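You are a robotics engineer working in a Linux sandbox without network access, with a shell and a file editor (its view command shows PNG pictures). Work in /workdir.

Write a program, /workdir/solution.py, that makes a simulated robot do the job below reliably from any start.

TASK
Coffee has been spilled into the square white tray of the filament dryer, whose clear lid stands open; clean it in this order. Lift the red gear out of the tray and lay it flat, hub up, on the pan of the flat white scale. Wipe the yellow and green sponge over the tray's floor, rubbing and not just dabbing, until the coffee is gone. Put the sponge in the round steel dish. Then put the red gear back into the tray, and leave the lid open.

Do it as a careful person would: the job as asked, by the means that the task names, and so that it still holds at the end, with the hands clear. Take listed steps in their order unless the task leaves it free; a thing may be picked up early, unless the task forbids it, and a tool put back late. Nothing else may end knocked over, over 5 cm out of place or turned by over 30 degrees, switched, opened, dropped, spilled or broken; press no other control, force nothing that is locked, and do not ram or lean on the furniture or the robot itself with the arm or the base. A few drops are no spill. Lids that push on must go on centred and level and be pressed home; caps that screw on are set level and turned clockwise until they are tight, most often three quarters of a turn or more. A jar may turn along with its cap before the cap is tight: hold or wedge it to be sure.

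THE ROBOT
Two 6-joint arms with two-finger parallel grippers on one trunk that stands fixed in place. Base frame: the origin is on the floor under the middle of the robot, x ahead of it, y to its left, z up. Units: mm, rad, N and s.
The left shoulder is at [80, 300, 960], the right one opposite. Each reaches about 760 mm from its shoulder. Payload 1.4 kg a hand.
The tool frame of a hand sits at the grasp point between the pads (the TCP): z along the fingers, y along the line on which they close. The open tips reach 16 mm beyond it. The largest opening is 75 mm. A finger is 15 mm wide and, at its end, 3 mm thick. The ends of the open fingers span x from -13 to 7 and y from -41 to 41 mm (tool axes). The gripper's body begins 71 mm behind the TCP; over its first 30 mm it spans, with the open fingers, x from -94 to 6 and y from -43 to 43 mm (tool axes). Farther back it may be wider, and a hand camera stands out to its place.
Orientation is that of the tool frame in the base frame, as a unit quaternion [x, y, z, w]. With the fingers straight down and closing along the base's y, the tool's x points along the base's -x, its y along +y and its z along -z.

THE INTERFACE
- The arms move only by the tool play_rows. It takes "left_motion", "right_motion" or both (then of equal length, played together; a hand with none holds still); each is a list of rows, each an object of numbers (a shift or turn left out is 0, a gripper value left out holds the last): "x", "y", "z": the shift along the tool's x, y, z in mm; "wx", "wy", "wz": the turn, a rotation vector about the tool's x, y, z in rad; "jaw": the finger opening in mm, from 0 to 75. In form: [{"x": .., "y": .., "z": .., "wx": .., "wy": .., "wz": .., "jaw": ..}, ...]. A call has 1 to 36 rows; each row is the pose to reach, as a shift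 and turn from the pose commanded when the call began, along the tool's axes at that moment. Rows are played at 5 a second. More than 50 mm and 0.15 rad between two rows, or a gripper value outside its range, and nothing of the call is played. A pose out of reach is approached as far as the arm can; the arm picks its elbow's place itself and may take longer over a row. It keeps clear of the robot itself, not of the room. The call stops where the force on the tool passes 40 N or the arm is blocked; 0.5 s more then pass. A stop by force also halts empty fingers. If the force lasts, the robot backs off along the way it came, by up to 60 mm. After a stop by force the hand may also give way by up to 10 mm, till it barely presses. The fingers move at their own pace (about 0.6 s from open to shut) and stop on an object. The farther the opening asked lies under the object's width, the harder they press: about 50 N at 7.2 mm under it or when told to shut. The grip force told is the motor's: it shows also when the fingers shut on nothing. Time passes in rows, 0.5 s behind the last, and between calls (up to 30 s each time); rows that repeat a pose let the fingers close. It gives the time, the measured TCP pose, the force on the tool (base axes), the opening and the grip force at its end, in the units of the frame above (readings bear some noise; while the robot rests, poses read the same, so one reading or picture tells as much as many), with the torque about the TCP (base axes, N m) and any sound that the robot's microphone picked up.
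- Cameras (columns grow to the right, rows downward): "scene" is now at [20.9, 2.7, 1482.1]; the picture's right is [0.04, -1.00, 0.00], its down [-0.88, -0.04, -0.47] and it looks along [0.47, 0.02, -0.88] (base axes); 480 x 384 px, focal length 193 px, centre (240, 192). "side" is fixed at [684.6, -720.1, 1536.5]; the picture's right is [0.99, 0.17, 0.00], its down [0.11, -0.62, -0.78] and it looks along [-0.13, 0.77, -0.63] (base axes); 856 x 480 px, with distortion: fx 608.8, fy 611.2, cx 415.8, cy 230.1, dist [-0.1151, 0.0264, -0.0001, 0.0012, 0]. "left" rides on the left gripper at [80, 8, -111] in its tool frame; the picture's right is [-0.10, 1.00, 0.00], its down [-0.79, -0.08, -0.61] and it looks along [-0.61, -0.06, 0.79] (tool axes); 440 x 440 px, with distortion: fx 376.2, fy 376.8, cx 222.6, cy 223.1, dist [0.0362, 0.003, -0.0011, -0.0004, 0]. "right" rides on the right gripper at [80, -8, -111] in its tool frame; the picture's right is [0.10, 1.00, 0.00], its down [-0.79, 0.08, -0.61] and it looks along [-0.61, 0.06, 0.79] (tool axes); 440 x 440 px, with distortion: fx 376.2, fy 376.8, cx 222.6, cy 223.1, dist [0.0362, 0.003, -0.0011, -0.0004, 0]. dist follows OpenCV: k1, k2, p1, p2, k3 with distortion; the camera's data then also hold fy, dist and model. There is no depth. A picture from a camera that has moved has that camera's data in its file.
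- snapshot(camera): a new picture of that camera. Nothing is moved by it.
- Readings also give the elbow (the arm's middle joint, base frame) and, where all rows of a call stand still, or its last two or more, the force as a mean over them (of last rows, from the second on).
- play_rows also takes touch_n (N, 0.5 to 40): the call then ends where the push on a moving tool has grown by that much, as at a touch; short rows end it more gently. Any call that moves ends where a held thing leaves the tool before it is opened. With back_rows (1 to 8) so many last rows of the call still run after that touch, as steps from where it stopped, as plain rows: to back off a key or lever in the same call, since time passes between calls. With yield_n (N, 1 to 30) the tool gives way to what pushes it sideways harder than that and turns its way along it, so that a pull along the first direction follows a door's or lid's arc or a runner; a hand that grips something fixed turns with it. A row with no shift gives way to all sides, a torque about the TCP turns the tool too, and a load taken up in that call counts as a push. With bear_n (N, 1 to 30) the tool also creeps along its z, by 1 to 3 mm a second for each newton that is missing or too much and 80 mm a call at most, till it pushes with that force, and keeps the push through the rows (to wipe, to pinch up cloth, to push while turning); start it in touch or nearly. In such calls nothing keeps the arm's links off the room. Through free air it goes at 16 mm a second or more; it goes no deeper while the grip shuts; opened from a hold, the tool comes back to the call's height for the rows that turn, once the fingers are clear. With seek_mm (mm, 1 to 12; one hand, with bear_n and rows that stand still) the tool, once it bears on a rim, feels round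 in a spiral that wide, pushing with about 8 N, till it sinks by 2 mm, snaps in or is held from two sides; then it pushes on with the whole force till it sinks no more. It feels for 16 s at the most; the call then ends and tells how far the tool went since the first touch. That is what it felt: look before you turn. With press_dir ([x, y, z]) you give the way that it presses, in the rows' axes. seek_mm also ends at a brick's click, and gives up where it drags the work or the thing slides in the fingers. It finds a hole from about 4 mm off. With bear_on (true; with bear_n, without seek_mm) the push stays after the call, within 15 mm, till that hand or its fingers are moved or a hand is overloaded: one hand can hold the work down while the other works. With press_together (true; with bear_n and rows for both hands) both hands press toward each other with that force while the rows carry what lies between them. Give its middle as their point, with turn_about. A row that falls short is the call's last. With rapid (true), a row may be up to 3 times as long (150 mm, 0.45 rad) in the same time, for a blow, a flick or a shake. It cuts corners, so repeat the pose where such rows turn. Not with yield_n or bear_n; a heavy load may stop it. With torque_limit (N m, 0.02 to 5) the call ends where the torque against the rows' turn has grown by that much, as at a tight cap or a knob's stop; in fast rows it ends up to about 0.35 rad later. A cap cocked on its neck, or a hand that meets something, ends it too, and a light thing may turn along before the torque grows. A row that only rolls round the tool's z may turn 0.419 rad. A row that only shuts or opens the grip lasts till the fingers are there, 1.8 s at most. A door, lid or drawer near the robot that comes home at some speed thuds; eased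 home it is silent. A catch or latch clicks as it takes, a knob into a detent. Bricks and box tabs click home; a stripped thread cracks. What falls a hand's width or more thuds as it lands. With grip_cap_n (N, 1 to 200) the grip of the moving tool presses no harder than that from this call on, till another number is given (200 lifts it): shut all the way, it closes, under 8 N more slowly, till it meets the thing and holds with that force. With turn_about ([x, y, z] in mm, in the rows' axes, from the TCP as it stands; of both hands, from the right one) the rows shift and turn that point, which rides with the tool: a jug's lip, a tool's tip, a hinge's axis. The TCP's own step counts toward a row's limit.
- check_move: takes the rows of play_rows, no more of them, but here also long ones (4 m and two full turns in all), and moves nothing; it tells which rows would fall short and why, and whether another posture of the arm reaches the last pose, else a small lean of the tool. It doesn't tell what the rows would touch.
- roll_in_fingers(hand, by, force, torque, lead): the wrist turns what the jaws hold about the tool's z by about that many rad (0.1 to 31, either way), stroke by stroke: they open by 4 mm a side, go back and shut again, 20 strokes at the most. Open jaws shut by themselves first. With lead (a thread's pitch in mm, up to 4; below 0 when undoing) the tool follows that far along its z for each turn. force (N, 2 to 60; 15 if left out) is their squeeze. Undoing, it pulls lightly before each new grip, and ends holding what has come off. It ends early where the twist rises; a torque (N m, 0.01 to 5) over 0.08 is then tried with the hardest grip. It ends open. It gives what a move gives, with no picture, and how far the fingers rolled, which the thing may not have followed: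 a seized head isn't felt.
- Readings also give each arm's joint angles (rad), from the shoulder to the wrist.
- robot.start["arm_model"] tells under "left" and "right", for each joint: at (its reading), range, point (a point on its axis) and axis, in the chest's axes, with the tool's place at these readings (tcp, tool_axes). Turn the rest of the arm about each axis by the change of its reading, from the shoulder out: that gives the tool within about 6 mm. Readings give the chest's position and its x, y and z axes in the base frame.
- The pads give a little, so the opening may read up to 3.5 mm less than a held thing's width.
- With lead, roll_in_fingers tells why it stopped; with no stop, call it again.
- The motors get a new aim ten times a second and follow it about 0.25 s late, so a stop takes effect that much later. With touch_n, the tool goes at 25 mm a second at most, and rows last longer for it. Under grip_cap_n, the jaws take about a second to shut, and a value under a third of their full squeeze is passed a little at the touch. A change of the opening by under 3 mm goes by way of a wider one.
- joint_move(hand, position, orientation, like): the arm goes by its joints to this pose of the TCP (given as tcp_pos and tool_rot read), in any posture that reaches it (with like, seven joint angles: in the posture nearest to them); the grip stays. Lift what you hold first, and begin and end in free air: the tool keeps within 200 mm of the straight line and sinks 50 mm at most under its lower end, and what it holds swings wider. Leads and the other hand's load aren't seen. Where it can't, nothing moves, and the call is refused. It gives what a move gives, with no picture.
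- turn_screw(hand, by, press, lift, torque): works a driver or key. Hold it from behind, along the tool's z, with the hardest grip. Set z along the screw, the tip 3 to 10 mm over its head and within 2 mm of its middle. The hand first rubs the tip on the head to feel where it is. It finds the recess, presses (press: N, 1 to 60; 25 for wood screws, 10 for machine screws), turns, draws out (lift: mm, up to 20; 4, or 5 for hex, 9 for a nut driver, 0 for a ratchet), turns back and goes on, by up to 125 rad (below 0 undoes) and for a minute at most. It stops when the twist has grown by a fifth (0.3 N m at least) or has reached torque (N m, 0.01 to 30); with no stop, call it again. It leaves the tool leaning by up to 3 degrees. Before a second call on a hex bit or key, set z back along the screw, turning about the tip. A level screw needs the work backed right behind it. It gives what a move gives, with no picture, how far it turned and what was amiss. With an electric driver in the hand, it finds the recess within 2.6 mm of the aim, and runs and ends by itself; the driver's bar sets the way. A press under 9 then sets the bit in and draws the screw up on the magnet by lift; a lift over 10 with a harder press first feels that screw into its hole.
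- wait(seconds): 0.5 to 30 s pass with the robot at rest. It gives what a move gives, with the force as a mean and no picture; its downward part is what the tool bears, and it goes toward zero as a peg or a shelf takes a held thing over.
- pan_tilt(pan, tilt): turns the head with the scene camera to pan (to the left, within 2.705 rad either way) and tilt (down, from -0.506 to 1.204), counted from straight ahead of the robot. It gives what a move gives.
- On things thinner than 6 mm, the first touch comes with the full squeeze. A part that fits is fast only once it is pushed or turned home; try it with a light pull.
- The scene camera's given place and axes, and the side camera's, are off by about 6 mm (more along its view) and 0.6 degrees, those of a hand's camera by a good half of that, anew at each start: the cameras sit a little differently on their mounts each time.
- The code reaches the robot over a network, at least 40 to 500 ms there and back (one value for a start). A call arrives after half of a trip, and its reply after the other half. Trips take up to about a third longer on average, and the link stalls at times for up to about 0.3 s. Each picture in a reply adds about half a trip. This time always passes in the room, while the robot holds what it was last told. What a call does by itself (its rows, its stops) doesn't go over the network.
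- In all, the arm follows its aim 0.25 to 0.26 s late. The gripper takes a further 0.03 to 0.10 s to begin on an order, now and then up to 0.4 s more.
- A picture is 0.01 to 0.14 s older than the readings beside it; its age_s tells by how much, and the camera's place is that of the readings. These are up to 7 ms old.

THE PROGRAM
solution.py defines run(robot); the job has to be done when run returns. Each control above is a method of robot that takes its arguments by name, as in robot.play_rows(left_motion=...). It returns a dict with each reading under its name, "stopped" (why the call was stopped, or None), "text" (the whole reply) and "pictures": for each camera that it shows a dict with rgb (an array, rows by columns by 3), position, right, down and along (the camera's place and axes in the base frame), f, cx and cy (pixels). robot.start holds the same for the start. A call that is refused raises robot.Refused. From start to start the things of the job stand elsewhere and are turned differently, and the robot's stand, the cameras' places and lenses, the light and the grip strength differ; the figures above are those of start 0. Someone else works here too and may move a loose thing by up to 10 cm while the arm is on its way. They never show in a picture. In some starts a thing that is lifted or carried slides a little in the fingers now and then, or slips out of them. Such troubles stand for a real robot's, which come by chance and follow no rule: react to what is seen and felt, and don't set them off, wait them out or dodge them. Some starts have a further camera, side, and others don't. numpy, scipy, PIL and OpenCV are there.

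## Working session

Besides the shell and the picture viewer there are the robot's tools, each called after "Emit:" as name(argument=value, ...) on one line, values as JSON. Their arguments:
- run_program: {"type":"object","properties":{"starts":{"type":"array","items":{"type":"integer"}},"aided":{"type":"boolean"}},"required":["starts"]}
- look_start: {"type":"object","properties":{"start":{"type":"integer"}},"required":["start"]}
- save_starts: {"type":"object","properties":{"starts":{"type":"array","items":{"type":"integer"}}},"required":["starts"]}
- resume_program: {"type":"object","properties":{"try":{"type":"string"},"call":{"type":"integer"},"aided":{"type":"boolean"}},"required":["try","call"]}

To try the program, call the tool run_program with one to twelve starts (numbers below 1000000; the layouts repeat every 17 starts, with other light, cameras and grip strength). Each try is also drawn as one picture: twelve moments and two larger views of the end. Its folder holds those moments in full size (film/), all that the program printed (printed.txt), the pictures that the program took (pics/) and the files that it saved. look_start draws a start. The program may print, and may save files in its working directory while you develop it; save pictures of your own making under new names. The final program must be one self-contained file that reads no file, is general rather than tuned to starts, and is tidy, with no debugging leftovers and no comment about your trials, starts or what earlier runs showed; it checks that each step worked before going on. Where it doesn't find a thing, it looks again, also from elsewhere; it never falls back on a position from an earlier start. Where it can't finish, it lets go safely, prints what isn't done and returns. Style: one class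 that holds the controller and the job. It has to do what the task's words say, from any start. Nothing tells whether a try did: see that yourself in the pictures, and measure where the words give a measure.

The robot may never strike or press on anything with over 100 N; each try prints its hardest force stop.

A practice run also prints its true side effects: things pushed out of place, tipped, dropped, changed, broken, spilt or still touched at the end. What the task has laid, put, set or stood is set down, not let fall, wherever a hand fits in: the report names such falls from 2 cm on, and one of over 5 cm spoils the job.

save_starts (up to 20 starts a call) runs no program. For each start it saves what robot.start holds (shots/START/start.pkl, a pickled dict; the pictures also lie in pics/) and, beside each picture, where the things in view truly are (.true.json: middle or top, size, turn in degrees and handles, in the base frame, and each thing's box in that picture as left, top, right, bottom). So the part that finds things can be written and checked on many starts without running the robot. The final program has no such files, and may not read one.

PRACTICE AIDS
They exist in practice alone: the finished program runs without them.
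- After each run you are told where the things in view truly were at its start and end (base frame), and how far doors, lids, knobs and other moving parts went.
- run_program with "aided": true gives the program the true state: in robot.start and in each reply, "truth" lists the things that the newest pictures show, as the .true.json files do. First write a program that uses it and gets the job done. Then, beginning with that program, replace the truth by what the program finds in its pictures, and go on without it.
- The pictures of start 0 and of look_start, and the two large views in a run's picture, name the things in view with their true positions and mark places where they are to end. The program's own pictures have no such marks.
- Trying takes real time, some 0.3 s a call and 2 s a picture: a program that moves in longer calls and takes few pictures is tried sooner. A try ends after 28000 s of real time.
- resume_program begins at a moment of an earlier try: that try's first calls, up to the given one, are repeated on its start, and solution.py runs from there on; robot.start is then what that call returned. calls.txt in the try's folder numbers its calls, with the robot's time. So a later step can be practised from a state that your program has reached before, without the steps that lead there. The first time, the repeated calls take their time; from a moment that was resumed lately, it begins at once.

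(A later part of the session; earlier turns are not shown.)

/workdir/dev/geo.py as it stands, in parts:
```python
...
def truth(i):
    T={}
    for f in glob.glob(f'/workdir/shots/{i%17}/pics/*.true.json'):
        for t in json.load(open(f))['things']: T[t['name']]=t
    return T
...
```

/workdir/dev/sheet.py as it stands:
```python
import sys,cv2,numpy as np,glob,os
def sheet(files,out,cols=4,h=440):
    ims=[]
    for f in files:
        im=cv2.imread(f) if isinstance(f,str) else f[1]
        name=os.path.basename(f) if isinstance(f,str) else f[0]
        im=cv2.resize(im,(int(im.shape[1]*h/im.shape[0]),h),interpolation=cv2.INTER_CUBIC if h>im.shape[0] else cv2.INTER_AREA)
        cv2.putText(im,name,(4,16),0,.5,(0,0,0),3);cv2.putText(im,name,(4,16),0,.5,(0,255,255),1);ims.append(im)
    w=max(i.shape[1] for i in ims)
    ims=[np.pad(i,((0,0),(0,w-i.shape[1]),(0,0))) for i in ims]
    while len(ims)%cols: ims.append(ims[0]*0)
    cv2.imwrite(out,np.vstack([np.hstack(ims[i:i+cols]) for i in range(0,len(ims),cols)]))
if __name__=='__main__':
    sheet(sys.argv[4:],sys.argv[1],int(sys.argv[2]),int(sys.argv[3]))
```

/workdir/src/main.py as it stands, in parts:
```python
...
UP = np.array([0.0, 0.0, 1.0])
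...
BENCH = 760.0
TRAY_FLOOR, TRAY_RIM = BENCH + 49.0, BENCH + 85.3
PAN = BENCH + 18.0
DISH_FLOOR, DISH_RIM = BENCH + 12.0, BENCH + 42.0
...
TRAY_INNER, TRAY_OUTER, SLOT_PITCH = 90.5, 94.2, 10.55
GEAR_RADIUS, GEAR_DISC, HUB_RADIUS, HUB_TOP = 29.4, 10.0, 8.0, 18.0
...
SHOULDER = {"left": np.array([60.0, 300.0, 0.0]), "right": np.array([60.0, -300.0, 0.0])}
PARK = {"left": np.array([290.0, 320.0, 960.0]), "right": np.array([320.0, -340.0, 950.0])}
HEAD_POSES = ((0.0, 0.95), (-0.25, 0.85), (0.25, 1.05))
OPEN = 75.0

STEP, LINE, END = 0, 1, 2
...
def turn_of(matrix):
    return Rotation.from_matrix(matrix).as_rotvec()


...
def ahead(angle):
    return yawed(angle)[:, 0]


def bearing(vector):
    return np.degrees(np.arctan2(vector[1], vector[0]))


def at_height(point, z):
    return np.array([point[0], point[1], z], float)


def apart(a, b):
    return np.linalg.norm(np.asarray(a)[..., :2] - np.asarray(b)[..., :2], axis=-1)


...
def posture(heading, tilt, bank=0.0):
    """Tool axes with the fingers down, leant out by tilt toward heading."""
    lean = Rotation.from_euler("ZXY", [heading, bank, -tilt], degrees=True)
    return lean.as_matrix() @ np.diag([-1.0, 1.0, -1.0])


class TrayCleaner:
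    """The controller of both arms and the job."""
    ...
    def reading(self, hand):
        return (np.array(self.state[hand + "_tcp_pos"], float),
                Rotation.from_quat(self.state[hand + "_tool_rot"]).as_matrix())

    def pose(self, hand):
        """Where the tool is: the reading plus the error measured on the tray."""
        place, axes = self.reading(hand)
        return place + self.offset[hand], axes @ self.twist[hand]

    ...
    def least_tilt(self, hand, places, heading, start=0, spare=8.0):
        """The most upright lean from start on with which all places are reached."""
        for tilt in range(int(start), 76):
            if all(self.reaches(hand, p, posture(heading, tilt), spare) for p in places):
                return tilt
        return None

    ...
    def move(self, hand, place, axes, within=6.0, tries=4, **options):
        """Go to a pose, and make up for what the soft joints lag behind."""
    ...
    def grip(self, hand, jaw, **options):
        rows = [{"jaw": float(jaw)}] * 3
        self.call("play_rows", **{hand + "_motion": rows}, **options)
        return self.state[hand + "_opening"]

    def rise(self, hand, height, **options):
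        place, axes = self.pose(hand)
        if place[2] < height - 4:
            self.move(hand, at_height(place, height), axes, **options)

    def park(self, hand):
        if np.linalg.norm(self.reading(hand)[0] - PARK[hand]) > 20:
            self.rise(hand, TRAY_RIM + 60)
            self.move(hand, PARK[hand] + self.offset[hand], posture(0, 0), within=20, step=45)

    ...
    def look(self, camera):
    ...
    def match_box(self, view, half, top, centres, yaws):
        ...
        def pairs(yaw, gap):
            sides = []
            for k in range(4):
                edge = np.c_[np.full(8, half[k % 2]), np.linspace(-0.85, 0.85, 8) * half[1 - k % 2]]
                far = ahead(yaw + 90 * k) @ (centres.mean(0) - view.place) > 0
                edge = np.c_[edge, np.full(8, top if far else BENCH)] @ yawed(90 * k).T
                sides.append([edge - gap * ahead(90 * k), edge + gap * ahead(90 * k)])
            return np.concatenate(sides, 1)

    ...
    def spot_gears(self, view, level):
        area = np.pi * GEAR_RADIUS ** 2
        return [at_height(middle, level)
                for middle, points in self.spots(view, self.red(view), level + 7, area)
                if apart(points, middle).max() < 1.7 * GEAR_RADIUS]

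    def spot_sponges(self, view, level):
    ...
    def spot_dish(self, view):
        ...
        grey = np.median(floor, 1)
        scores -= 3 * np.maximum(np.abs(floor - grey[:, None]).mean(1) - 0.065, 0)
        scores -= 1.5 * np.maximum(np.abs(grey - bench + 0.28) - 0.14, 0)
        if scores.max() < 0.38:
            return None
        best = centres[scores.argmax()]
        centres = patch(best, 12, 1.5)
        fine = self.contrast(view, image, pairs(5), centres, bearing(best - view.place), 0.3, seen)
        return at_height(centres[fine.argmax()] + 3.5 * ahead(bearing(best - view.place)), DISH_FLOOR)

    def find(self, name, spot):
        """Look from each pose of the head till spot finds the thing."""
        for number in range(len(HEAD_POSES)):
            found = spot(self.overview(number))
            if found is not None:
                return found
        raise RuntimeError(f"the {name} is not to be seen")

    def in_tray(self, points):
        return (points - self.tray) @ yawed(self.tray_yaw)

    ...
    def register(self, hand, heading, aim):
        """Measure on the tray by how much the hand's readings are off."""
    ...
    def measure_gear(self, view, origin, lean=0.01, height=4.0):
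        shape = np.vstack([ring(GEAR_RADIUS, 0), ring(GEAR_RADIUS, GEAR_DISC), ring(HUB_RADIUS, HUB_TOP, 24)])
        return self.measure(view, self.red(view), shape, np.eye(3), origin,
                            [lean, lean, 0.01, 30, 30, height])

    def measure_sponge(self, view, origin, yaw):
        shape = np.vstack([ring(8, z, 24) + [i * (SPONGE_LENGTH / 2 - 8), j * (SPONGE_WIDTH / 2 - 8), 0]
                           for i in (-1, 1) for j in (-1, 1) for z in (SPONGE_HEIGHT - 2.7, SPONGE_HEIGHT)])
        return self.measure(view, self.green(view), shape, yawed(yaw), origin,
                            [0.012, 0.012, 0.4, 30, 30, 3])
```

```bash
cd /workdir; python - <<'E'
s=open('src/main.py').read()
s=s.replace("np.full(8, top if far else BENCH)","np.full(8, top if far else BENCH + 8)")
s=s.replace("centres[fine.argmax()] + 3.5 * ahead(bearing(best - view.place))","centres[fine.argmax()]")
s=s.replace("OPEN = 75.0\n","OPEN, HUB_JAW, SPONGE_JAW = 75.0, 36.0, 36.0\nFINGERTIP = np.array([[5.0, 0.0, 16.0], [-3.0, 0.0, 16.0]])\n")
s+='''
    # -------------------------------------------------------------- the gear

    def level_at(self, point):
        """The height of what a thing lies on at this place."""
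        if np.abs(self.in_tray(point)[:2]).max() < TRAY_INNER:
            return TRAY_FLOOR
        if apart(point, self.pan) < 100:
            return PAN
        return DISH_FLOOR if apart(point, self.dish) < 60 else BENCH

    def find_gear(self, near):
        def spot(view):
            gears = [gear for level in (TRAY_FLOOR, PAN, DISH_FLOOR, BENCH)
                     for gear in self.spot_gears(view, level)
                     if self.level_at(gear) == level and apart(gear, near) < 300]
            return min(gears, key=lambda gear: apart(gear, near), default=None)

        return self.find("gear", spot)

    @staticmethod
    def over_hub(gear, axes):
        """The tool's place with the hub between its fingertips, and these on the disc."""
        return at_height(gear - axes @ [-1.0, 0.0, 7.0], gear[2] + GEAR_DISC - (FINGERTIP @ axes[2]).min())

    def take_gear(self, gear, goal):
        """Pinch the gear's hub; returns the gear's place in the tool, or None."""
        hand, heading, travel = "left", self.tray_yaw, TRAY_RIM + 45
        places = [at_height(p, z) for p in (gear, goal) for z in (p[2] + 25, travel)]
        tilt = self.least_tilt(hand, places, heading, 12)
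        if tilt is None:
            raise RuntimeError("the gear lies out of reach")
        axes = posture(heading, tilt)
        self.rise(hand, travel)
        self.move(hand, at_height(gear - 20 * ahead(heading), travel), axes, jaw=HUB_JAW, rest=2)
        for height, slack in ((None, 25), (18, 8), (6, 3), (-2, 3)):
            if height is not None:
                self.move(hand, self.over_hub(gear, axes) + height * UP, axes, within=1.5 if height > 0 else 9, step=15, rest=2)
            seen = self.measure_gear(self.look(hand), gear)
            if seen is None:
                return None
            gear = seen[1]
        if not 10 < self.grip(hand, 0, grip_cap_n=30) < 20:
            self.grip(hand, HUB_JAW)
            return None
        place, axes = self.pose(hand)
        return (gear - place) @ axes

    def lay_gear(self, held, goal):
        hand = "left"
        axes = self.pose(hand)[1]
        place = goal - axes @ held
        travel = TRAY_RIM + 18 - (axes @ held)[2]
        self.rise(hand, travel, step=15, within=4)
        self.look(hand);self.look('scene')
        self.move(hand, at_height(place, travel), axes, step=25)
        self.move(hand, place + 15 * UP, axes, step=15, within=3)
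        self.look(hand)
        self.play(hand, [(place - 12 * UP, axes)], step=5, touch_n=5)
        self.look(hand)
        self.grip(hand, HUB_JAW)
        self.rise(hand, TRAY_RIM + 45, step=20)
        self.look(hand)

    # ------------------------------------------------------------ the sponge

    def find_sponge(self, near):
        def spot(view):
            sponges = [sponge for level in (TRAY_FLOOR, PAN, DISH_FLOOR, BENCH)
                       for sponge in self.spot_sponges(view, level) if self.level_at(sponge[0]) == level]
            return min(sponges, key=lambda sponge: apart(sponge[0], near), default=None)

        return self.find("sponge", spot)

    def take_sponge(self, sponge, yaw, tilt, back):
        hand, travel = "right", TRAY_RIM + 45
        radial = bearing(sponge - SHOULDER[hand])
        self.rise(hand, travel)
        for height in (None, 40, 28, 12, 0):
            yaw = radial + (yaw - radial + 90) % 180 - 90
            axes = posture(yaw, tilt)
            place = sponge - back * ahead(yaw) + 23 * UP
            if height is None:
                self.move(hand, at_height(place - 40 * ahead(yaw), travel), axes, jaw=OPEN, rest=2)
            else:
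                self.move(hand, place + height * UP, axes, within=1.5, step=15, rest=2)
            seen = self.measure_sponge(self.look(hand), sponge, yaw)
            if seen is None:
                return None
            sponge, yaw = seen[1], bearing(seen[0][:, 0])
        self.grip(hand, SPONGE_JAW)
        self.look(hand)
        place, axes = self.pose(hand)
        return (sponge - place) @ axes

    def job(self):
        for hand in PARK:
            self.park(hand)
        self.tray, self.tray_yaw = self.find("tray", self.spot_tray)
        self.pan = self.find("scale", self.spot_pan)
        self.dish = self.find("dish", self.spot_dish)
        gear = home = self.find_gear(self.tray)
        self.register("left", self.tray_yaw, (gear + self.tray) / 2)
        held = self.take_gear(gear, self.pan)
        self.lay_gear(held, self.pan)
        self.park("left")
        self.register("right", self.tray_yaw + 90, self.tray - 20 * ahead(self.tray_yaw + 90))
        sponge, yaw = self.find_sponge(self.tray)
        hand, heading, back = "right", self.tray_yaw + 85, 12
        tilt = self.least_tilt(hand, [self.tray - back * ahead(heading) + z * UP + k * ahead(heading - 90)
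                                      for z in (20, 80) for k in (-25, 25)], heading)
        held = self.take_sponge(sponge, yaw, min(tilt, 47), back)
        self.rise(hand, TRAY_RIM + 50, step=15)
        self.look(hand)
        axes = posture(heading, tilt)
        place = self.tray - axes @ held
        self.move(hand, at_height(place, TRAY_RIM + 50), axes, step=25)
        self.move(hand, place + 12 * UP, axes, step=15, within=3)
        self.look(hand)
        self.held, self.wplace, self.waxes = held, place, axes


def run(robot):
    TrayCleaner(robot).job()
'''
open('src/main.py','w').write(s)
E
cat > src/debug.py <<'E'


import pickle as _pickle, traceback as _tb, sys as _sys
class Debug(TrayCleaner):
    def __init__(self, robot):
        self.lines = []; self.log = [('start', robot.start)]; self.n = 0; self.truth = {}
        super().__init__(robot)
    def note(self, *a):
        self.lines.append(' '.join(np.array2string(np.asarray(x), precision=1, suppress_small=True, separator=',').replace(' ', '') if isinstance(x, (np.ndarray, list, tuple)) else ('%.2f' % x if isinstance(x, (float, np.floating)) else str(x)) for x in a))
    def call(self, name, **k):
        r = super().call(name, **k); self.n += 1
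        f = _sys._getframe(1); st = []
        while f and f.f_code.co_name not in ('run', 'job'):
            if f.f_code.co_name not in st and f.f_code.co_name not in ('call', 'play', 'move', 'look'): st.append(f.f_code.co_name)
            f = f.f_back
        self.where = '<'.join(st[:3])
        self.log.append((f'{self.n} {self.where}', {a: b for a, b in r.items() if a != 'text' or r.get('stopped') or 'bear_n' in k}))
        for t in r.get('truth') or []: self.truth[t['name']] = t
        if name == 'snapshot': self.note(self.n, 'snap', k['camera'], self.where)
        return r
    def play(self, hand, path, **k):
        p0 = self.pose(hand)[0]
        r = super().play(hand, path, **k); p, R = self.pose(hand)
        self.note(self.n, '%.1fs' % r['time_s'], hand[0], self.where, 'to', path[-1][0].round(), 'd', np.linalg.norm(path[-1][0] - p0).round(), 'err', p - path[-1][0], np.degrees(np.linalg.norm(turn_of(R @ path[-1][1].T))).round(1), 'F', r[hand + '_ft_force'], 'jaw', r[hand + '_opening'], r[hand + '_grip_force'], r['stopped'] or '')
        return r
    def save(self):
        open('log.txt', 'w').write('\n'.join(self.lines) + '\n')
        _pickle.dump(self.log, open('log.pkl', 'wb'))
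        _pickle.dump({k: v for k, v in self.__dict__.items() if k not in ('robot', 'state', 'log', 'lines')}, open('state.pkl', 'wb'))
def _wrap(name, show):
    base = getattr(TrayCleaner, name)
    def f(self, *a, **k):
        r = base(self, *a, **k); self.note('   ', name, *show(self, r, a)); return r
    setattr(Debug, name, f)
_wrap('fit_tray', lambda s, r, a: [r[0]])
_wrap('calibrate_mount', lambda s, r, a: [r, s.mount[a[0]]])
_wrap('register', lambda s, r, a: [s.offset[a[0]], np.degrees(turn_of(s.twist[a[0]]))])
_wrap('fit_outline', lambda s, r, a: [r[1], np.degrees(turn_of(r[0])), r[2], 'tool', (r[1] - s.pose(a[0].camera)[0]) @ s.pose(a[0].camera)[1]])
_wrap('grip', lambda s, r, a: [s.n, a[1], r, s.state[a[0] + '_grip_force'], s.pose(a[0])[0], s.state['stopped']])
_wrap('find', lambda s, r, a: [a[0], *(r if isinstance(r, tuple) else [r])])
_wrap('least_tilt', lambda s, r, a: [r])
def run(robot):
    c = Debug(robot)
    try:
        if 'experiment' in globals(): experiment(c)
        else: c.job()
    except Exception:
        print(_tb.format_exc()[-900:])
    finally: c.save()
E
cat > build.sh <<'E'
#!/bin/sh
# build.sh [extra files]: practice build with logging
cd /workdir; cat src/main.py src/debug.py "$@" > solution.py
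E
chmod +x build.sh; ./build.sh; python dev/test_scene.py 2>&1 | grep -v '^  ' | head -12
```

```text
101 [ 14.7 -10.8] -46.0 pan [-2. -3.] dish [ 0. -4.] gear [([-6., -2.])] sp [(([-4., -4.]), 2)] 2.3s
102 [ 2.5 -2.7] -45.0 pan [4. 2.] dish [-2. -2.] gear [([0., 1.])] sp [(([-3.,  2.]), 0)] 1.5s
103 [  0.9 -10.5] -44.0 pan [-1. -1.] dish [ 2. -4.] gear [([-2., -2.])] sp [(([-2., -2.]), 0)] 1.6s
104 [-4.8 -6.1] -45.0 pan [ 4. -0.] dish [-5.  3.] gear [([-4., -1.])] sp [(([-4.,  4.]), 0)] 1.5s
105 [1.1 7. ] -46.0 pan [-0.  2.] dish [ 2. -2.] gear [([-2.,  1.])] sp [(([-4., -1.]), 1)] 1.5s
106 [ 3.  -4.5] -46.0 pan [2. 4.] dish [-2. -4.] gear [([0., 1.])] sp [(([-8.,  1.]), -4)] 1.4s
107 [-9.   2.7] -44.0 pan [-0. -3.] dish [-0.  0.] gear [([-4.,  0.])] sp [(([-1., -0.]), 3)] 1.9s
108 [-14.4  -7.5] -46.0 pan [3. 2.] dish [-3. -4.] gear [([-4., -1.])] sp [(([-9.,  2.]), -1)] 1.5s
109 [1.7 1.1] -45.0 pan [-2.  2.] dish [6. 0.] gear [([-2.,  2.])] sp [(([-5., -0.]), 1)] 1.8s
110 [ 6.3 -0.1] -45.0 pan [1. 2.] dish [-2.  0.] gear [([0., 0.])] sp [(([-3.,  1.]), 0)] 1.4s
111 [ 2.7 -7.4] -45.0 pan [2. 1.] dish [ 4. -4.] gear [([-2.,  0.])] sp [(([-3.,  0.]), -1)] 1.5s
112 [-7.4  1.2] -45.0 pan [ 1. -0.] dish [-1. -2.] gear [([-4., -2.])] sp [(([-5.,  1.]), -1)] 1.5s
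```

Emit:
run_program(starts=[0], aided=true)

```text
start 0: the program ran to its end; ended at 99 s after 69 calls; force stops 0; side effects: sponge is still touched; picture: runs/004_start0/film.png
truly, at the start (base frame, mm): printed gear middle [566.0, 134.0, 818.0], turned -45.0 degrees; parts scale pan top [391.0, 186.0, 778.0], turned -45.0 degrees; sponge middle [573.0, -151.0, 776.0]; marble dish middle [770.0, -131.0, 781.0], turned 38.0 degrees; dryer chamber top [566.0, 71.0, 809.0], turned -45.0 degrees; printed bearing block middle [396.0, 382.0, 771.0], turned -45.0 degrees; parts scale middle [378.0, 173.0, 769.0], turned -45.0 degrees; print key middle [519.0, 413.0, 790.0], slid to -0.0 (shut 0.0, open 2.0); printer stop key middle [544.0, 388.0, 790.0], slid to -0.0 (shut 0.0, open 2.0); parts scale tare button middle [356.0, 74.0, 779.0], slid to -0.0 (shut 0.0, open 2.0); build plate middle [523.0, 523.0, 847.0], turned -45.0 degrees; bed carriage middle [523.0, 523.0, 836.0], slid to 0.0 (shut 0.0, open 130.0); filament dryer switch middle [447.0, 51.0, 785.0], turned to -12.0 degrees (shut -12.0, open 12.0); filament spool middle [251.0, 534.0, 782.0], turned -25.0 degrees; filament dryer middle [566.0, 71.0, 802.0], turned -45.0 degrees; filament dryer lid middle [667.0, 172.0, 940.0], turned to 105.0 degrees (shut 0.0, open 105.0)
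truly, at the end (base frame, mm): printed gear middle [397.0, 179.0, 787.0], turned -45.0 degrees; parts scale pan top [391.0, 186.0, 778.0], turned -45.0 degrees; sponge middle [569.0, 76.0, 834.0]; marble dish middle [770.0, -131.0, 781.0], turned 38.0 degrees; dryer chamber top [566.0, 71.0, 809.0], turned -45.0 degrees; filament dryer middle [566.0, 71.0, 802.0], turned -45.0 degrees; filament dryer switch middle [447.0, 51.0, 785.0], turned to -12.0 degrees (shut -12.0, open 12.0); filament dryer lid middle [667.0, 172.0, 940.0], turned to 105.0 degrees (shut 0.0, open 105.0); parts scale tare button middle [356.0, 74.0, 779.0], slid to -0.0 (shut 0.0, open 2.0); parts scale middle [378.0, 173.0, 769.0], turned -45.0 degrees; printed bearing block middle [396.0, 382.0, 771.0], turned -45.0 degrees; turntable switch middle [776.0, 5.0, 781.0], turned to -12.0 degrees (shut -12.0, open 12.0); filament dryer cord middle [804.0, 130.0, 774.0]; filament spool middle [251.0, 534.0, 782.0], turned -25.0 degrees; print key middle [519.0, 413.0, 790.0], slid to -0.0 (shut 0.0, open 2.0); turntable plate middle [859.0, 32.0, 806.0], turned to 0.0 degrees (shut 0.0, open 360.0)
truly, parts that move: print key slides from 0 (shut) to 2 (open) mm: -0 at the start, -0 to -0 on the way, -0 at the end; printer stop key slides from 0 (shut) to 2 (open) mm: -0 at the start, -0 to -0 on the way, -0 at the end; parts scale tare button slides from 0 (shut) to 2 (open) mm: -0 at the start, -0 to -0 on the way, -0 at the end; bed carriage slides from 0 (shut) to 130 (open) mm: 0 at the start, 0 to 0 on the way, 0 at the end; filament dryer switch turns from -12 (shut) to 12 (open) degrees: -12 at the start, -12 to -12 on the way, -12 at the end; filament dryer lid turns from 0 (shut)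 to 105 (open) degrees: 105 at the start, 105 to 105 on the way, 105 at the end; print head slides from -60 (shut) to 60 (open) mm: 0 at the start, 0 to 0 on the way, 0 at the end; turntable switch turns from -12 (shut) to 12 (open) degrees: -12 at the start, -12 to -12 on the way, -12 at the end
```

```bash
cd /workdir; cat runs/004_start0/log.txt | cut -c1-190
```

```text
1 1.1s l rise<park to [398.,300.,905.] d 20.00 err [-2.3,0.,-6.9] 1.10 F [0.7,-0.7,-2.3] jaw 74.80 0.10 
2 2.4s l rise<park to [398.,300.,905.] d 7.00 err [1.3,0.,2.2] 0.50 F [1.9,-0.8,-1.6] jaw 74.80 0.00 
3 4.0s l park to [290.,320.,960.] d 122.00 err [2.5,0.2,1.5] 1.00 F [2.5,-0.3,0.2] jaw 74.80 0.00 
4 5.2s r rise<park to [397.,-304.,905.] d 21.00 err [-2.3,-0.1,-5.1] 1.00 F [0.9,-0.7,-2.7] jaw 75.20 0.00 
5 6.9s r park to [320.,-340.,950.] d 97.00 err [4.9,-0.7,3.1] 1.00 F [3.5,0.8,0.4] jaw 75.20 0.10 
8 snap scene overview<find<f
    find tray [557.5,65.5,809.] -45.00
9 snap scene overview<find<f
    find scale [386.3,174.2,778.]
10 snap scene overview<find<f
    find dish [764.5,-138.5,772.]
11 snap scene overview<find<f
    find gear [555.5,125.5,809.]
    least_tilt 9
12 16.4s l register<f to [500.,152.,944.] d 268.00 err [-4.8,-0.1,5.8] 0.70 F [-8.1,2.6,-2.9] jaw 74.80 0.10 
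13 snap left register<f
    calibrate_mount True [-0.5,-2.1,-3.4]
    fit_tray 0.75
    register [-9.2,-3.8,-0.1] [-1.6,1.9,-1.5]
    least_tilt 19
14 21.7s l take_gear to [541.,140.,890.] d 82.00 err [0.9,-2.7,2.2] 0.50 F [-2.3,-1.,1.4] jaw 36.30 0.00 
15 snap left take_gear
    fit_outline [559.,132.9,812.1] [0.3,0.4,0.] 0.72 tool [12.5,9.1,80.7]
    fit_outline [559.,132.9,812.1] [0.3,0.4,0.] 0.72 tool [12.5,9.1,80.7]
16 24.1s l take_gear to [557.,135.,857.] d 38.00 err [-1.3,0.3,-1.1] 0.50 F [-3.7,1.,0.2] jaw 36.30 0.00 
17 25.5s l take_gear to [557.,135.,857.] d 2.00 err [0.7,-0.2,-0.8] 0.10 F [-8.,1.9,-0.4] jaw 36.30 0.10 
18 snap left take_gear
    fit_outline [559.1,133.4,812.4] [0.4,0.5,0.] 0.67 tool [12.1,0.2,42.1]
    fit_outline [559.1,133.4,812.4] [0.4,0.5,0.] 0.67 tool [12.1,0.2,42.1]
19 27.5s l take_gear to [557.,136.,845.] d 11.00 err [0.5,0.3,-0.8] 0.10 F [0.7,-1.1,0.8] jaw 36.30 0.00 
20 snap left take_gear
    fit_outline [559.2,133.4,812.] [0.3,0.2,0.] 0.60 tool [7.6,-0.5,31.6]
    fit_outline [559.2,133.4,812.] [0.3,0.2,0.] 0.60 tool [7.6,-0.5,31.6]
21 29.5s l take_gear to [557.,136.,837.] d 8.00 err [1.4,0.1,2.4] 0.30 F [1.1,-1.,1.] jaw 36.30 0.10 
22 snap left take_gear
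    fit_outline [559.2,133.2,811.6] [0.2,0.1,-0.] 0.61 tool [6.8,-1.2,26.9]
    fit_outline [559.2,133.2,811.6] [0.2,0.1,-0.] 0.61 tool [6.8,-1.2,26.9]
    grip 23 0 14.80 29.10 [558.5,135.7,838.4] None
24 34.1s l rise<lay_gear to [559.,136.,890.] d 52.00 err [-0.7,-0.1,-0.8] 0.10 F [-7.,2.7,-1.2] jaw 14.70 29.30 
25 snap left lay_gear
26 snap scene lay_gear
27 37.9s l lay_gear to [386.,177.,890.] d 177.00 err [0.9,0.3,-4.8] 1.30 F [4.6,-0.7,-0.4] jaw 14.70 29.50 
28 39.9s l lay_gear to [386.,177.,820.] d 66.00 err [1.5,-1.7,5.4] 0.90 F [2.3,-0.8,1.1] jaw 14.70 29.10 
29 41.2s l lay_gear to [386.,177.,820.] d 6.00 err [-0.7,-0.4,-0.9] 0.20 F [-0.7,0.1,1.] jaw 14.70 29.20 
30 snap left lay_gear
31 43.6s l lay_gear to [386.,177.,793.] d 26.00 err [1.1,-0.4,13.8] 0.40 F [1.8,-0.9,1.] jaw 14.70 29.00 stopped in row 5 (left hand): the force on the tool changed by as much as was asked; 
32 snap left lay_gear
    grip 33 36.00 35.50 0.20 [385.4,176.8,806.3] None
34 47.8s l rise<lay_gear to [385.,177.,890.] d 84.00 err [-3.1,0.9,-6.] 1.10 F [0.,0.1,-2.3] jaw 35.50 0.10 
35 49.1s l rise<lay_gear to [385.,177.,890.] d 7.00 err [-0.6,0.6,0.4] 0.40 F [-0.1,-1.,-1.1] jaw 35.50 0.00 
36 snap left lay_gear
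37 50.8s l rise<park to [385.,177.,905.] d 15.00 err [-0.1,0.1,0.4] 0.20 F [0.7,-0.3,-2.1] jaw 35.50 0.10 
38 53.3s l park to [281.,316.,960.] d 182.00 err [2.4,-3.4,-0.9] 1.10 F [-2.,-0.8,-2.7] jaw 35.50 0.10 
    least_tilt 21
39 56.3s r register<f to [487.,-5.,944.] d 373.00 err [-0.8,-2.1,3.2] 0.80 F [-6.7,-5.4,-3.5] jaw 75.20 0.10 
40 snap right register<f
    calibrate_mount True [3.,-0.8,-3.4]
    fit_tray 0.75
    register [-6.7,-1.7,0.5] [0.8,-0.3,-0.7]
41 snap scene overview<find<f
    find sponge [559.4,-156.7,760.] 79.42
    least_tilt 38
42 62.8s r take_sponge to [550.,-208.,890.] d 219.00 err [1.1,0.8,0.4] 1.00 F [-7.4,-0.6,-1.2] jaw 75.20 0.20 
43 snap right take_sponge
    fit_outline [565.5,-156.5,761.3] [1.5,-0.1,76.1] 0.69 tool [36.3,-5.8,134.8]
    fit_outline [565.5,-156.5,761.3] [1.5,-0.1,76.1] 0.69 tool [36.3,-5.8,134.8]
44 65.8s r take_sponge to [563.,-168.,824.] d 78.00 err [2.6,1.1,5.8] 1.10 F [-0.6,-0.9,0.9] jaw 75.20 0.10 
45 67.3s r take_sponge to [563.,-168.,824.] d 6.00 err [0.6,0.6,-1.] 0.40 F [0.6,-1.3,1.8] jaw 75.20 0.00 
46 snap right take_sponge
    fit_outline [565.8,-154.2,758.4] [1.7,-0.7,75.6] 0.78 tool [29.6,0.5,59.3]
    fit_outline [565.8,-154.2,758.4] [1.7,-0.7,75.6] 0.78 tool [29.6,0.5,59.3]
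47 69.3s r take_sponge to [563.,-166.,809.] d 14.00 err [-1.2,-0.7,-2.] 0.30 F [3.2,-0.7,0.9] jaw 75.20 0.00 
48 70.7s r take_sponge to [563.,-166.,809.] d 2.00 err [-1.4,-0.4,-2.1] 0.50 F [-2.2,-1.,-0.5] jaw 75.20 0.20 
49 72.2s r take_sponge to [563.,-166.,809.] d 3.00 err [-0.7,-0.5,-1.8] 0.20 F [-3.3,-0.1,-0.2] jaw 75.20 0.10 
50 73.7s r take_sponge to [563.,-166.,809.] d 2.00 err [0.9,0.2,0.5] 0.20 F [-0.1,-0.1,0.5] jaw 75.20 0.20 
51 snap right take_sponge
    fit_outline [565.9,-155.,758.4] [1.7,-0.7,76.] 0.83 tool [23.2,0.7,47.1]
    fit_outline [565.9,-155.,758.4] [1.7,-0.7,76.] 0.83 tool [23.2,0.7,47.1]
52 75.9s r take_sponge to [563.,-167.,793.] d 16.00 err [1.2,0.5,4.8] 0.40 F [-4.8,0.6,0.8] jaw 75.20 0.00 
53 77.3s r take_sponge to [563.,-167.,793.] d 5.00 err [0.5,0.5,0.3] 0.20 F [-3.4,-0.1,1.2] jaw 75.20 0.10 
54 snap right take_sponge
    fit_outline [566.6,-154.5,757.5] [2.,-1.1,75.3] 0.83 tool [12.7,-0.1,36.]
    fit_outline [566.6,-154.5,757.5] [2.,-1.1,75.3] 0.83 tool [12.7,-0.1,36.]
55 79.3s r take_sponge to [564.,-166.,781.] d 13.00 err [0.5,-0.5,-1.7] 0.20 F [1.3,0.1,-0.1] jaw 75.20 0.00 
56 80.8s r take_sponge to [564.,-166.,781.] d 2.00 err [-0.7,0.4,-2.3] 0.10 F [-0.3,0.4,1.4] jaw 75.20 0.00 
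57 82.2s r take_sponge to [564.,-166.,781.] d 2.00 err [-0.8,0.3,-2.2] 0.30 F [-0.8,0.2,-0.2] jaw 75.20 0.10 
58 83.6s r take_sponge to [564.,-166.,781.] d 2.00 err [-1.7,-0.1,-2.] 0.60 F [-0.5,-0.5,-0.8] jaw 75.20 0.10 
59 snap right take_sponge
    fit_outline [565.5,-161.3,758.6] [1.5,-0.6,76.1] 0.40 tool [7.7,-2.5,19.2]
    fit_outline [565.5,-161.5,758.7] [1.5,-0.6,76.1] 0.40 tool [7.9,-2.5,19.]
    grip 60 36.00 37.70 8.70 [562.3,-165.9,778.9] None
61 snap right take_sponge
62 89.0s r rise to [562.,-166.,895.] d 116.00 err [-2.3,0.7,-9.5] 1.20 F [1.1,0.2,-1.9] jaw 37.60 8.10 
63 90.2s r rise to [562.,-166.,895.] d 10.00 err [0.2,0.3,2.6] 0.40 F [5.8,0.,-0.5] jaw 37.60 7.60 
64 snap right 
65 93.8s r  to [552.,64.,895.] d 230.00 err [4.6,2.5,17.1] 2.00 F [-1.1,-1.1,0.4] jaw 37.60 9.00 
66 95.0s r  to [552.,64.,895.] d 18.00 err [-4.,-2.6,-16.8] 1.50 F [5.3,3.4,0.] jaw 37.60 8.70 
67 96.4s r  to [552.,64.,895.] d 17.00 err [0.7,-0.4,5.6] 0.30 F [9.1,6.4,0.5] jaw 37.60 8.30 
68 98.2s r  to [552.,64.,841.] d 60.00 err [0.4,0.2,-1.2] 0.20 F [5.2,4.4,-0.3] jaw 37.60 8.40 
69 snap right 
```

```bash
cd /workdir; python dev/sheet.py v/a.png 5 330 $(ls runs/004_start0/pics/*.png | grep -v 000_)
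```

```text
(no output)
```

View /workdir/v/a.png

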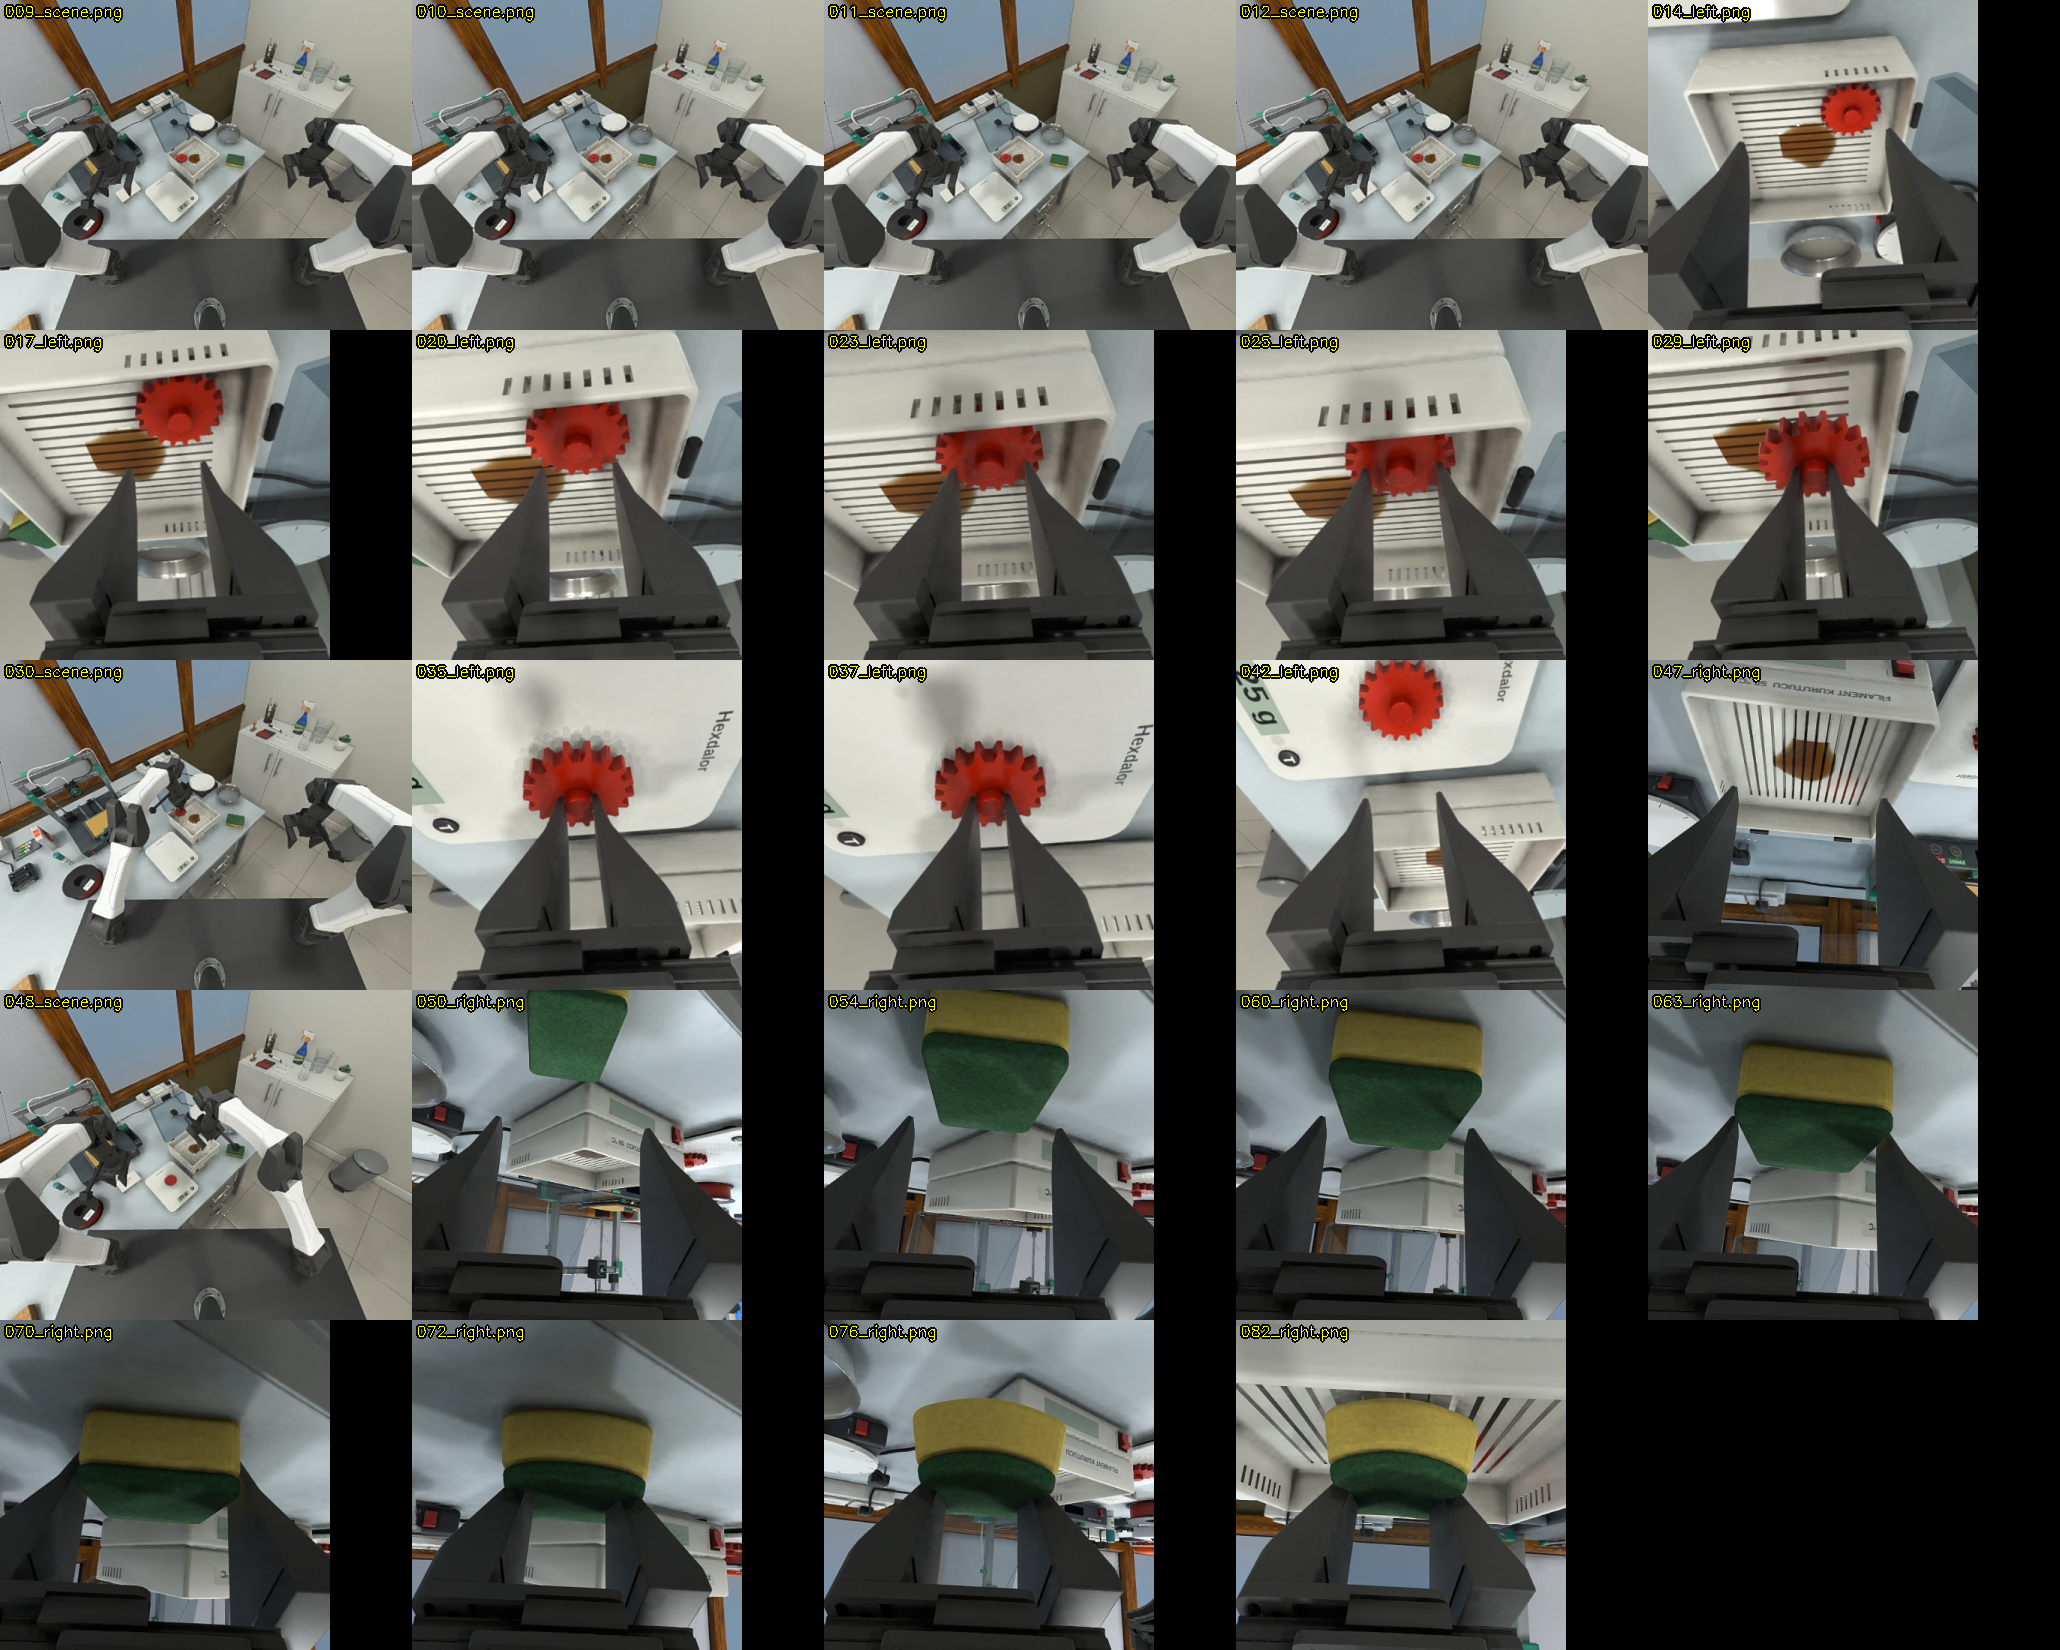

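```bash
cd /workdir; cat > src/e1.py <<'E'
def experiment(c):
    c.__dict__.update(_pickle.load(open('/workdir/runs/004_start0/state.pkl','rb')))
    h='right';place,axes=c.wplace,c.waxes
    side=ahead(c.tray_yaw);fw=ahead(c.tray_yaw+90)
    for k in range(4):
        c.play(h,[(place-10*UP,axes)],step=5,touch_n=4)
        c.look(h)
        p=c.pose(h)[0];down=(-UP)@c.reading(h)[1]
        r=c.play(h,[(p,axes)],rest=6,bear_n=5,press_dir=list(map(float,down)));c.note(r['text'][:300].split('time_s')[0])
        c.look(h);p=c.pose(h)[0]
        r=c.play(h,[(p+22*side,axes),(p-22*side,axes),(p,axes)],step=11,bear_n=5,press_dir=list(map(float,down)));c.note(r['text'][:300].split('time_s')[0])
        c.look(h)
        c.rise(h,TRAY_RIM+50,step=20);c.look(h)
        c.move(h,np.array([480,-160,930.]),axes,within=20);c.look('scene');c.look('side')
        c.move(h,at_height(place,TRAY_RIM+50),axes,within=20);c.move(h,place+12*UP,axes,within=3)
E
./build.sh src/e1.py
```

```text
(no output)
```

Emit:
resume_program(try="runs/004_start0", call=68, aided=true)

```text
start 0: the program ran to its end; ended at 192 s after 69 calls; force stops 0; side effects: sponge is still touched; picture: runs/005_start0/film.png
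truly, at the start (base frame, mm): printed gear middle [566.0, 134.0, 818.0], turned -45.0 degrees; parts scale pan top [391.0, 186.0, 778.0], turned -45.0 degrees; sponge middle [573.0, -151.0, 776.0]; marble dish middle [770.0, -131.0, 781.0], turned 38.0 degrees; dryer chamber top [566.0, 71.0, 809.0], turned -45.0 degrees; printed bearing block middle [396.0, 382.0, 771.0], turned -45.0 degrees; parts scale middle [378.0, 173.0, 769.0], turned -45.0 degrees; print key middle [519.0, 413.0, 790.0], slid to -0.0 (shut 0.0, open 2.0); printer stop key middle [544.0, 388.0, 790.0], slid to -0.0 (shut 0.0, open 2.0); parts scale tare button middle [356.0, 74.0, 779.0], slid to -0.0 (shut 0.0, open 2.0); build plate middle [523.0, 523.0, 847.0], turned -45.0 degrees; bed carriage middle [523.0, 523.0, 836.0], slid to 0.0 (shut 0.0, open 130.0); filament dryer switch middle [447.0, 51.0, 785.0], turned to -12.0 degrees (shut -12.0, open 12.0); filament spool middle [251.0, 534.0, 782.0], turned -25.0 degrees; filament dryer middle [566.0, 71.0, 802.0], turned -45.0 degrees; filament dryer lid middle [667.0, 172.0, 940.0], turned to 105.0 degrees (shut 0.0, open 105.0)
truly, at the end (base frame, mm): printed gear middle [398.0, 182.0, 787.0], turned -43.0 degrees; parts scale pan top [391.0, 186.0, 778.0], turned -45.0 degrees; sponge middle [570.0, 76.0, 827.0]; marble dish middle [770.0, -131.0, 781.0], turned 38.0 degrees; dryer chamber top [566.0, 71.0, 809.0], turned -45.0 degrees; filament dryer middle [566.0, 71.0, 802.0], turned -45.0 degrees; filament dryer lid middle [667.0, 172.0, 940.0], turned to 105.0 degrees (shut 0.0, open 105.0); parts scale middle [378.0, 173.0, 769.0], turned -45.0 degrees; printed bearing block middle [396.0, 382.0, 771.0], turned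 -45.0 degrees; turntable switch middle [776.0, 5.0, 781.0], turned to -12.0 degrees (shut -12.0, open 12.0); filament dryer cord middle [804.0, 130.0, 774.0]; filament spool middle [251.0, 534.0, 782.0], turned -25.0 degrees; print key middle [519.0, 413.0, 790.0], slid to -0.0 (shut 0.0, open 2.0); printer switch middle [387.0, 542.0, 786.0], turned to -12.0 degrees (shut -12.0, open 12.0); turntable plate middle [859.0, 32.0, 806.0], turned to 0.0 degrees (shut 0.0, open 360.0); display turntable middle [859.0, 32.0, 780.0], turned -45.0 degrees
truly, parts that move: print key slides from 0 (shut) to 2 (open) mm: -0 at the start, -0 to -0 on the way, -0 at the end; printer stop key slides from 0 (shut) to 2 (open) mm: -0 at the start, -0 to -0 on the way, -0 at the end; parts scale tare button slides from 0 (shut) to 2 (open) mm: -0 at the start, -0 to -0 on the way, -0 at the end; bed carriage slides from 0 (shut) to 130 (open) mm: 0 at the start, 0 to 0 on the way, 0 at the end; filament dryer switch turns from -12 (shut) to 12 (open) degrees: -12 at the start, -12 to -12 on the way, -12 at the end; filament dryer lid turns from 0 (shut) to 105 (open) degrees: 105 at the start, 105 to 105 on the way, 105 at the end; print head slides from -60 (shut) to 60 (open) mm: 0 at the start, 0 to 0 on the way, 0 at the end; turntable switch turns from -12 (shut) to 12 (open) degrees: -12 at the start, -12 to -12 on the way, -12 at the end
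```

```bash
cd /workdir; grep -v snap runs/005_start0/log.txt | cut -c1-200 | head -34; python - <<'E'
import sys,glob,cv2;sys.path.insert(0,'dev')
from sheet import sheet
ims=[]
for f in sorted(glob.glob('runs/005_start0/pics/*.png')):
    im=cv2.imread(f);n=f.split('/')[-1]
    if 'side' in n: im=im[190:350,340:520]
    if 'scene' in n: im=im[130:190,200:260]
    if not n.startswith('000'): ims.append((n,im))
sheet(ims[:18],'v/a.png',6,300)
E
```

```text
70 97.3s r experiment to [552.,64.,819.] d 26.00 err [1.3,0.,24.3] 0.40 F [-3.5,-3.,-1.4] jaw 37.50 7.70 stopped in row 2 (right hand): the force on the tool changed by as much as was asked; the comma
72 100.3s r experiment to [553.,64.,844.] d 0.00 err [3.7,2.2,-7.6] 1.30 F [-3.6,-3.5,1.5] jaw 37.70 8.10 

74 104.1s r experiment to [557.,66.,836.] d 0.00 err [8.6,3.1,-7.8] 3.20 F [-8.5,-5.8,4.5] jaw 37.90 8.90 

76 106.6s r rise<experiment to [566.,69.,895.] d 67.00 err [-6.2,-2.8,-31.7] 4.10 F [3.2,2.4,0.3] jaw 37.50 7.80 
77 108.0s r rise<experiment to [566.,69.,895.] d 32.00 err [-4.2,-1.1,-14.8] 2.20 F [1.3,1.6,-1.9] jaw 37.50 7.70 
78 109.2s r rise<experiment to [566.,69.,895.] d 15.00 err [0.6,0.1,3.8] 0.60 F [5.8,3.3,-0.2] jaw 37.50 7.50 
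80 112.3s r experiment to [480.,-160.,930.] d 247.00 err [2.7,2.7,6.2] 1.40 F [3.4,0.7,-0.2] jaw 37.50 7.50 
83 116.0s r experiment to [552.,64.,895.] d 235.00 err [0.3,0.6,10.8] 1.20 F [-0.3,0.1,0.8] jaw 37.50 7.20 
84 117.4s r experiment to [552.,64.,841.] d 65.00 err [1.4,-0.2,4.5] 0.30 F [-0.3,-0.1,1.2] jaw 37.50 7.20 
85 118.6s r experiment to [552.,64.,841.] d 5.00 err [-0.3,-1.3,-3.8] 0.50 F [-0.3,-1.2,0.9] jaw 37.50 7.50 
86 119.8s r experiment to [552.,64.,841.] d 4.00 err [-0.5,-1.,-3.5] 0.40 F [4.7,2.9,0.5] jaw 37.50 7.60 
87 121.1s r experiment to [552.,64.,841.] d 4.00 err [0.,-0.5,-5.6] 0.20 F [5.8,3.3,1.2] jaw 37.80 8.10 
88 122.3s r experiment to [552.,64.,819.] d 16.00 err [1.2,-0.7,15.8] 0.40 F [-3.,-2.4,-1.4] jaw 37.80 7.80 stopped in row 2 (right hand): the force on the tool changed by as much as was asked; the co
90 125.1s r experiment to [553.,63.,835.] d 0.00 err [2.5,2.4,-1.2] 1.30 F [-0.3,-0.1,4.2] jaw 37.80 7.80 

92 128.9s r experiment to [556.,65.,834.] d 0.00 err [8.9,2.5,-6.2] 3.00 F [-6.7,-4.1,5.5] jaw 37.60 8.90 

94 131.2s r rise<experiment to [565.,68.,895.] d 68.00 err [-8.4,-4.3,-33.3] 4.40 F [-3.1,-3.,-0.1] jaw 37.50 7.60 
95 132.6s r rise<experiment to [565.,68.,895.] d 35.00 err [-2.9,-0.9,-20.] 2.30 F [0.6,1.2,-1.5] jaw 37.50 7.50 
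96 134.1s r rise<experiment to [565.,68.,895.] d 20.00 err [1.,1.2,6.6] 0.90 F [6.1,4.1,-0.1] jaw 37.50 7.30 
97 135.3s r rise<experiment to [565.,68.,895.] d 7.00 err [0.7,0.9,10.4] 0.80 F [-0.8,-1.6,-0.2] jaw 37.50 7.60 
99 138.5s r experiment to [480.,-160.,930.] d 246.00 err [1.9,-0.4,-1.] 0.60 F [5.2,1.7,0.1] jaw 37.50 8.20 
102 142.0s r experiment to [552.,64.,895.] d 237.00 err [-3.,0.6,6.9] 0.60 F [-3.7,-3.2,-0.8] jaw 37.50 7.50 
103 143.4s r experiment to [552.,64.,841.] d 61.00 err [0.2,1.2,4.6] 0.80 F [0.,0.,1.1] jaw 37.50 7.30 
104 144.7s r experiment to [552.,64.,841.] d 5.00 err [-1.3,-1.3,-3.5] 0.30 F [-10.1,-6.5,0.7] jaw 37.50 7.50 
105 145.9s r experiment to [552.,64.,841.] d 4.00 err [-0.7,0.2,-2.4] 0.60 F [-7.3,-5.,0.3] jaw 37.50 8.40 
106 147.4s r experiment to [552.,64.,819.] d 20.00 err [1.4,1.3,17.3] 0.10 F [2.7,2.3,0.1] jaw 37.30 7.00 stopped in row 3 (right hand): the force on the tool changed by as much as was asked; the comm
108 150.2s r experiment to [554.,65.,837.] d 0.00 err [1.9,2.7,-4.3] 1.10 F [7.9,5.5,3.6] jaw 37.70 8.30 

110 153.4s r experiment to [555.,68.,832.] d 0.00 err [8.,-0.1,-3.6] 2.70 F [-0.8,-0.8,4.8] jaw 37.70 8.40 

112 155.8s r rise<experiment to [563.,68.,895.] d 67.00 err [-6.2,-2.9,-26.9] 3.70 F [-0.4,0.9,1.1] jaw 37.50 7.50 
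```

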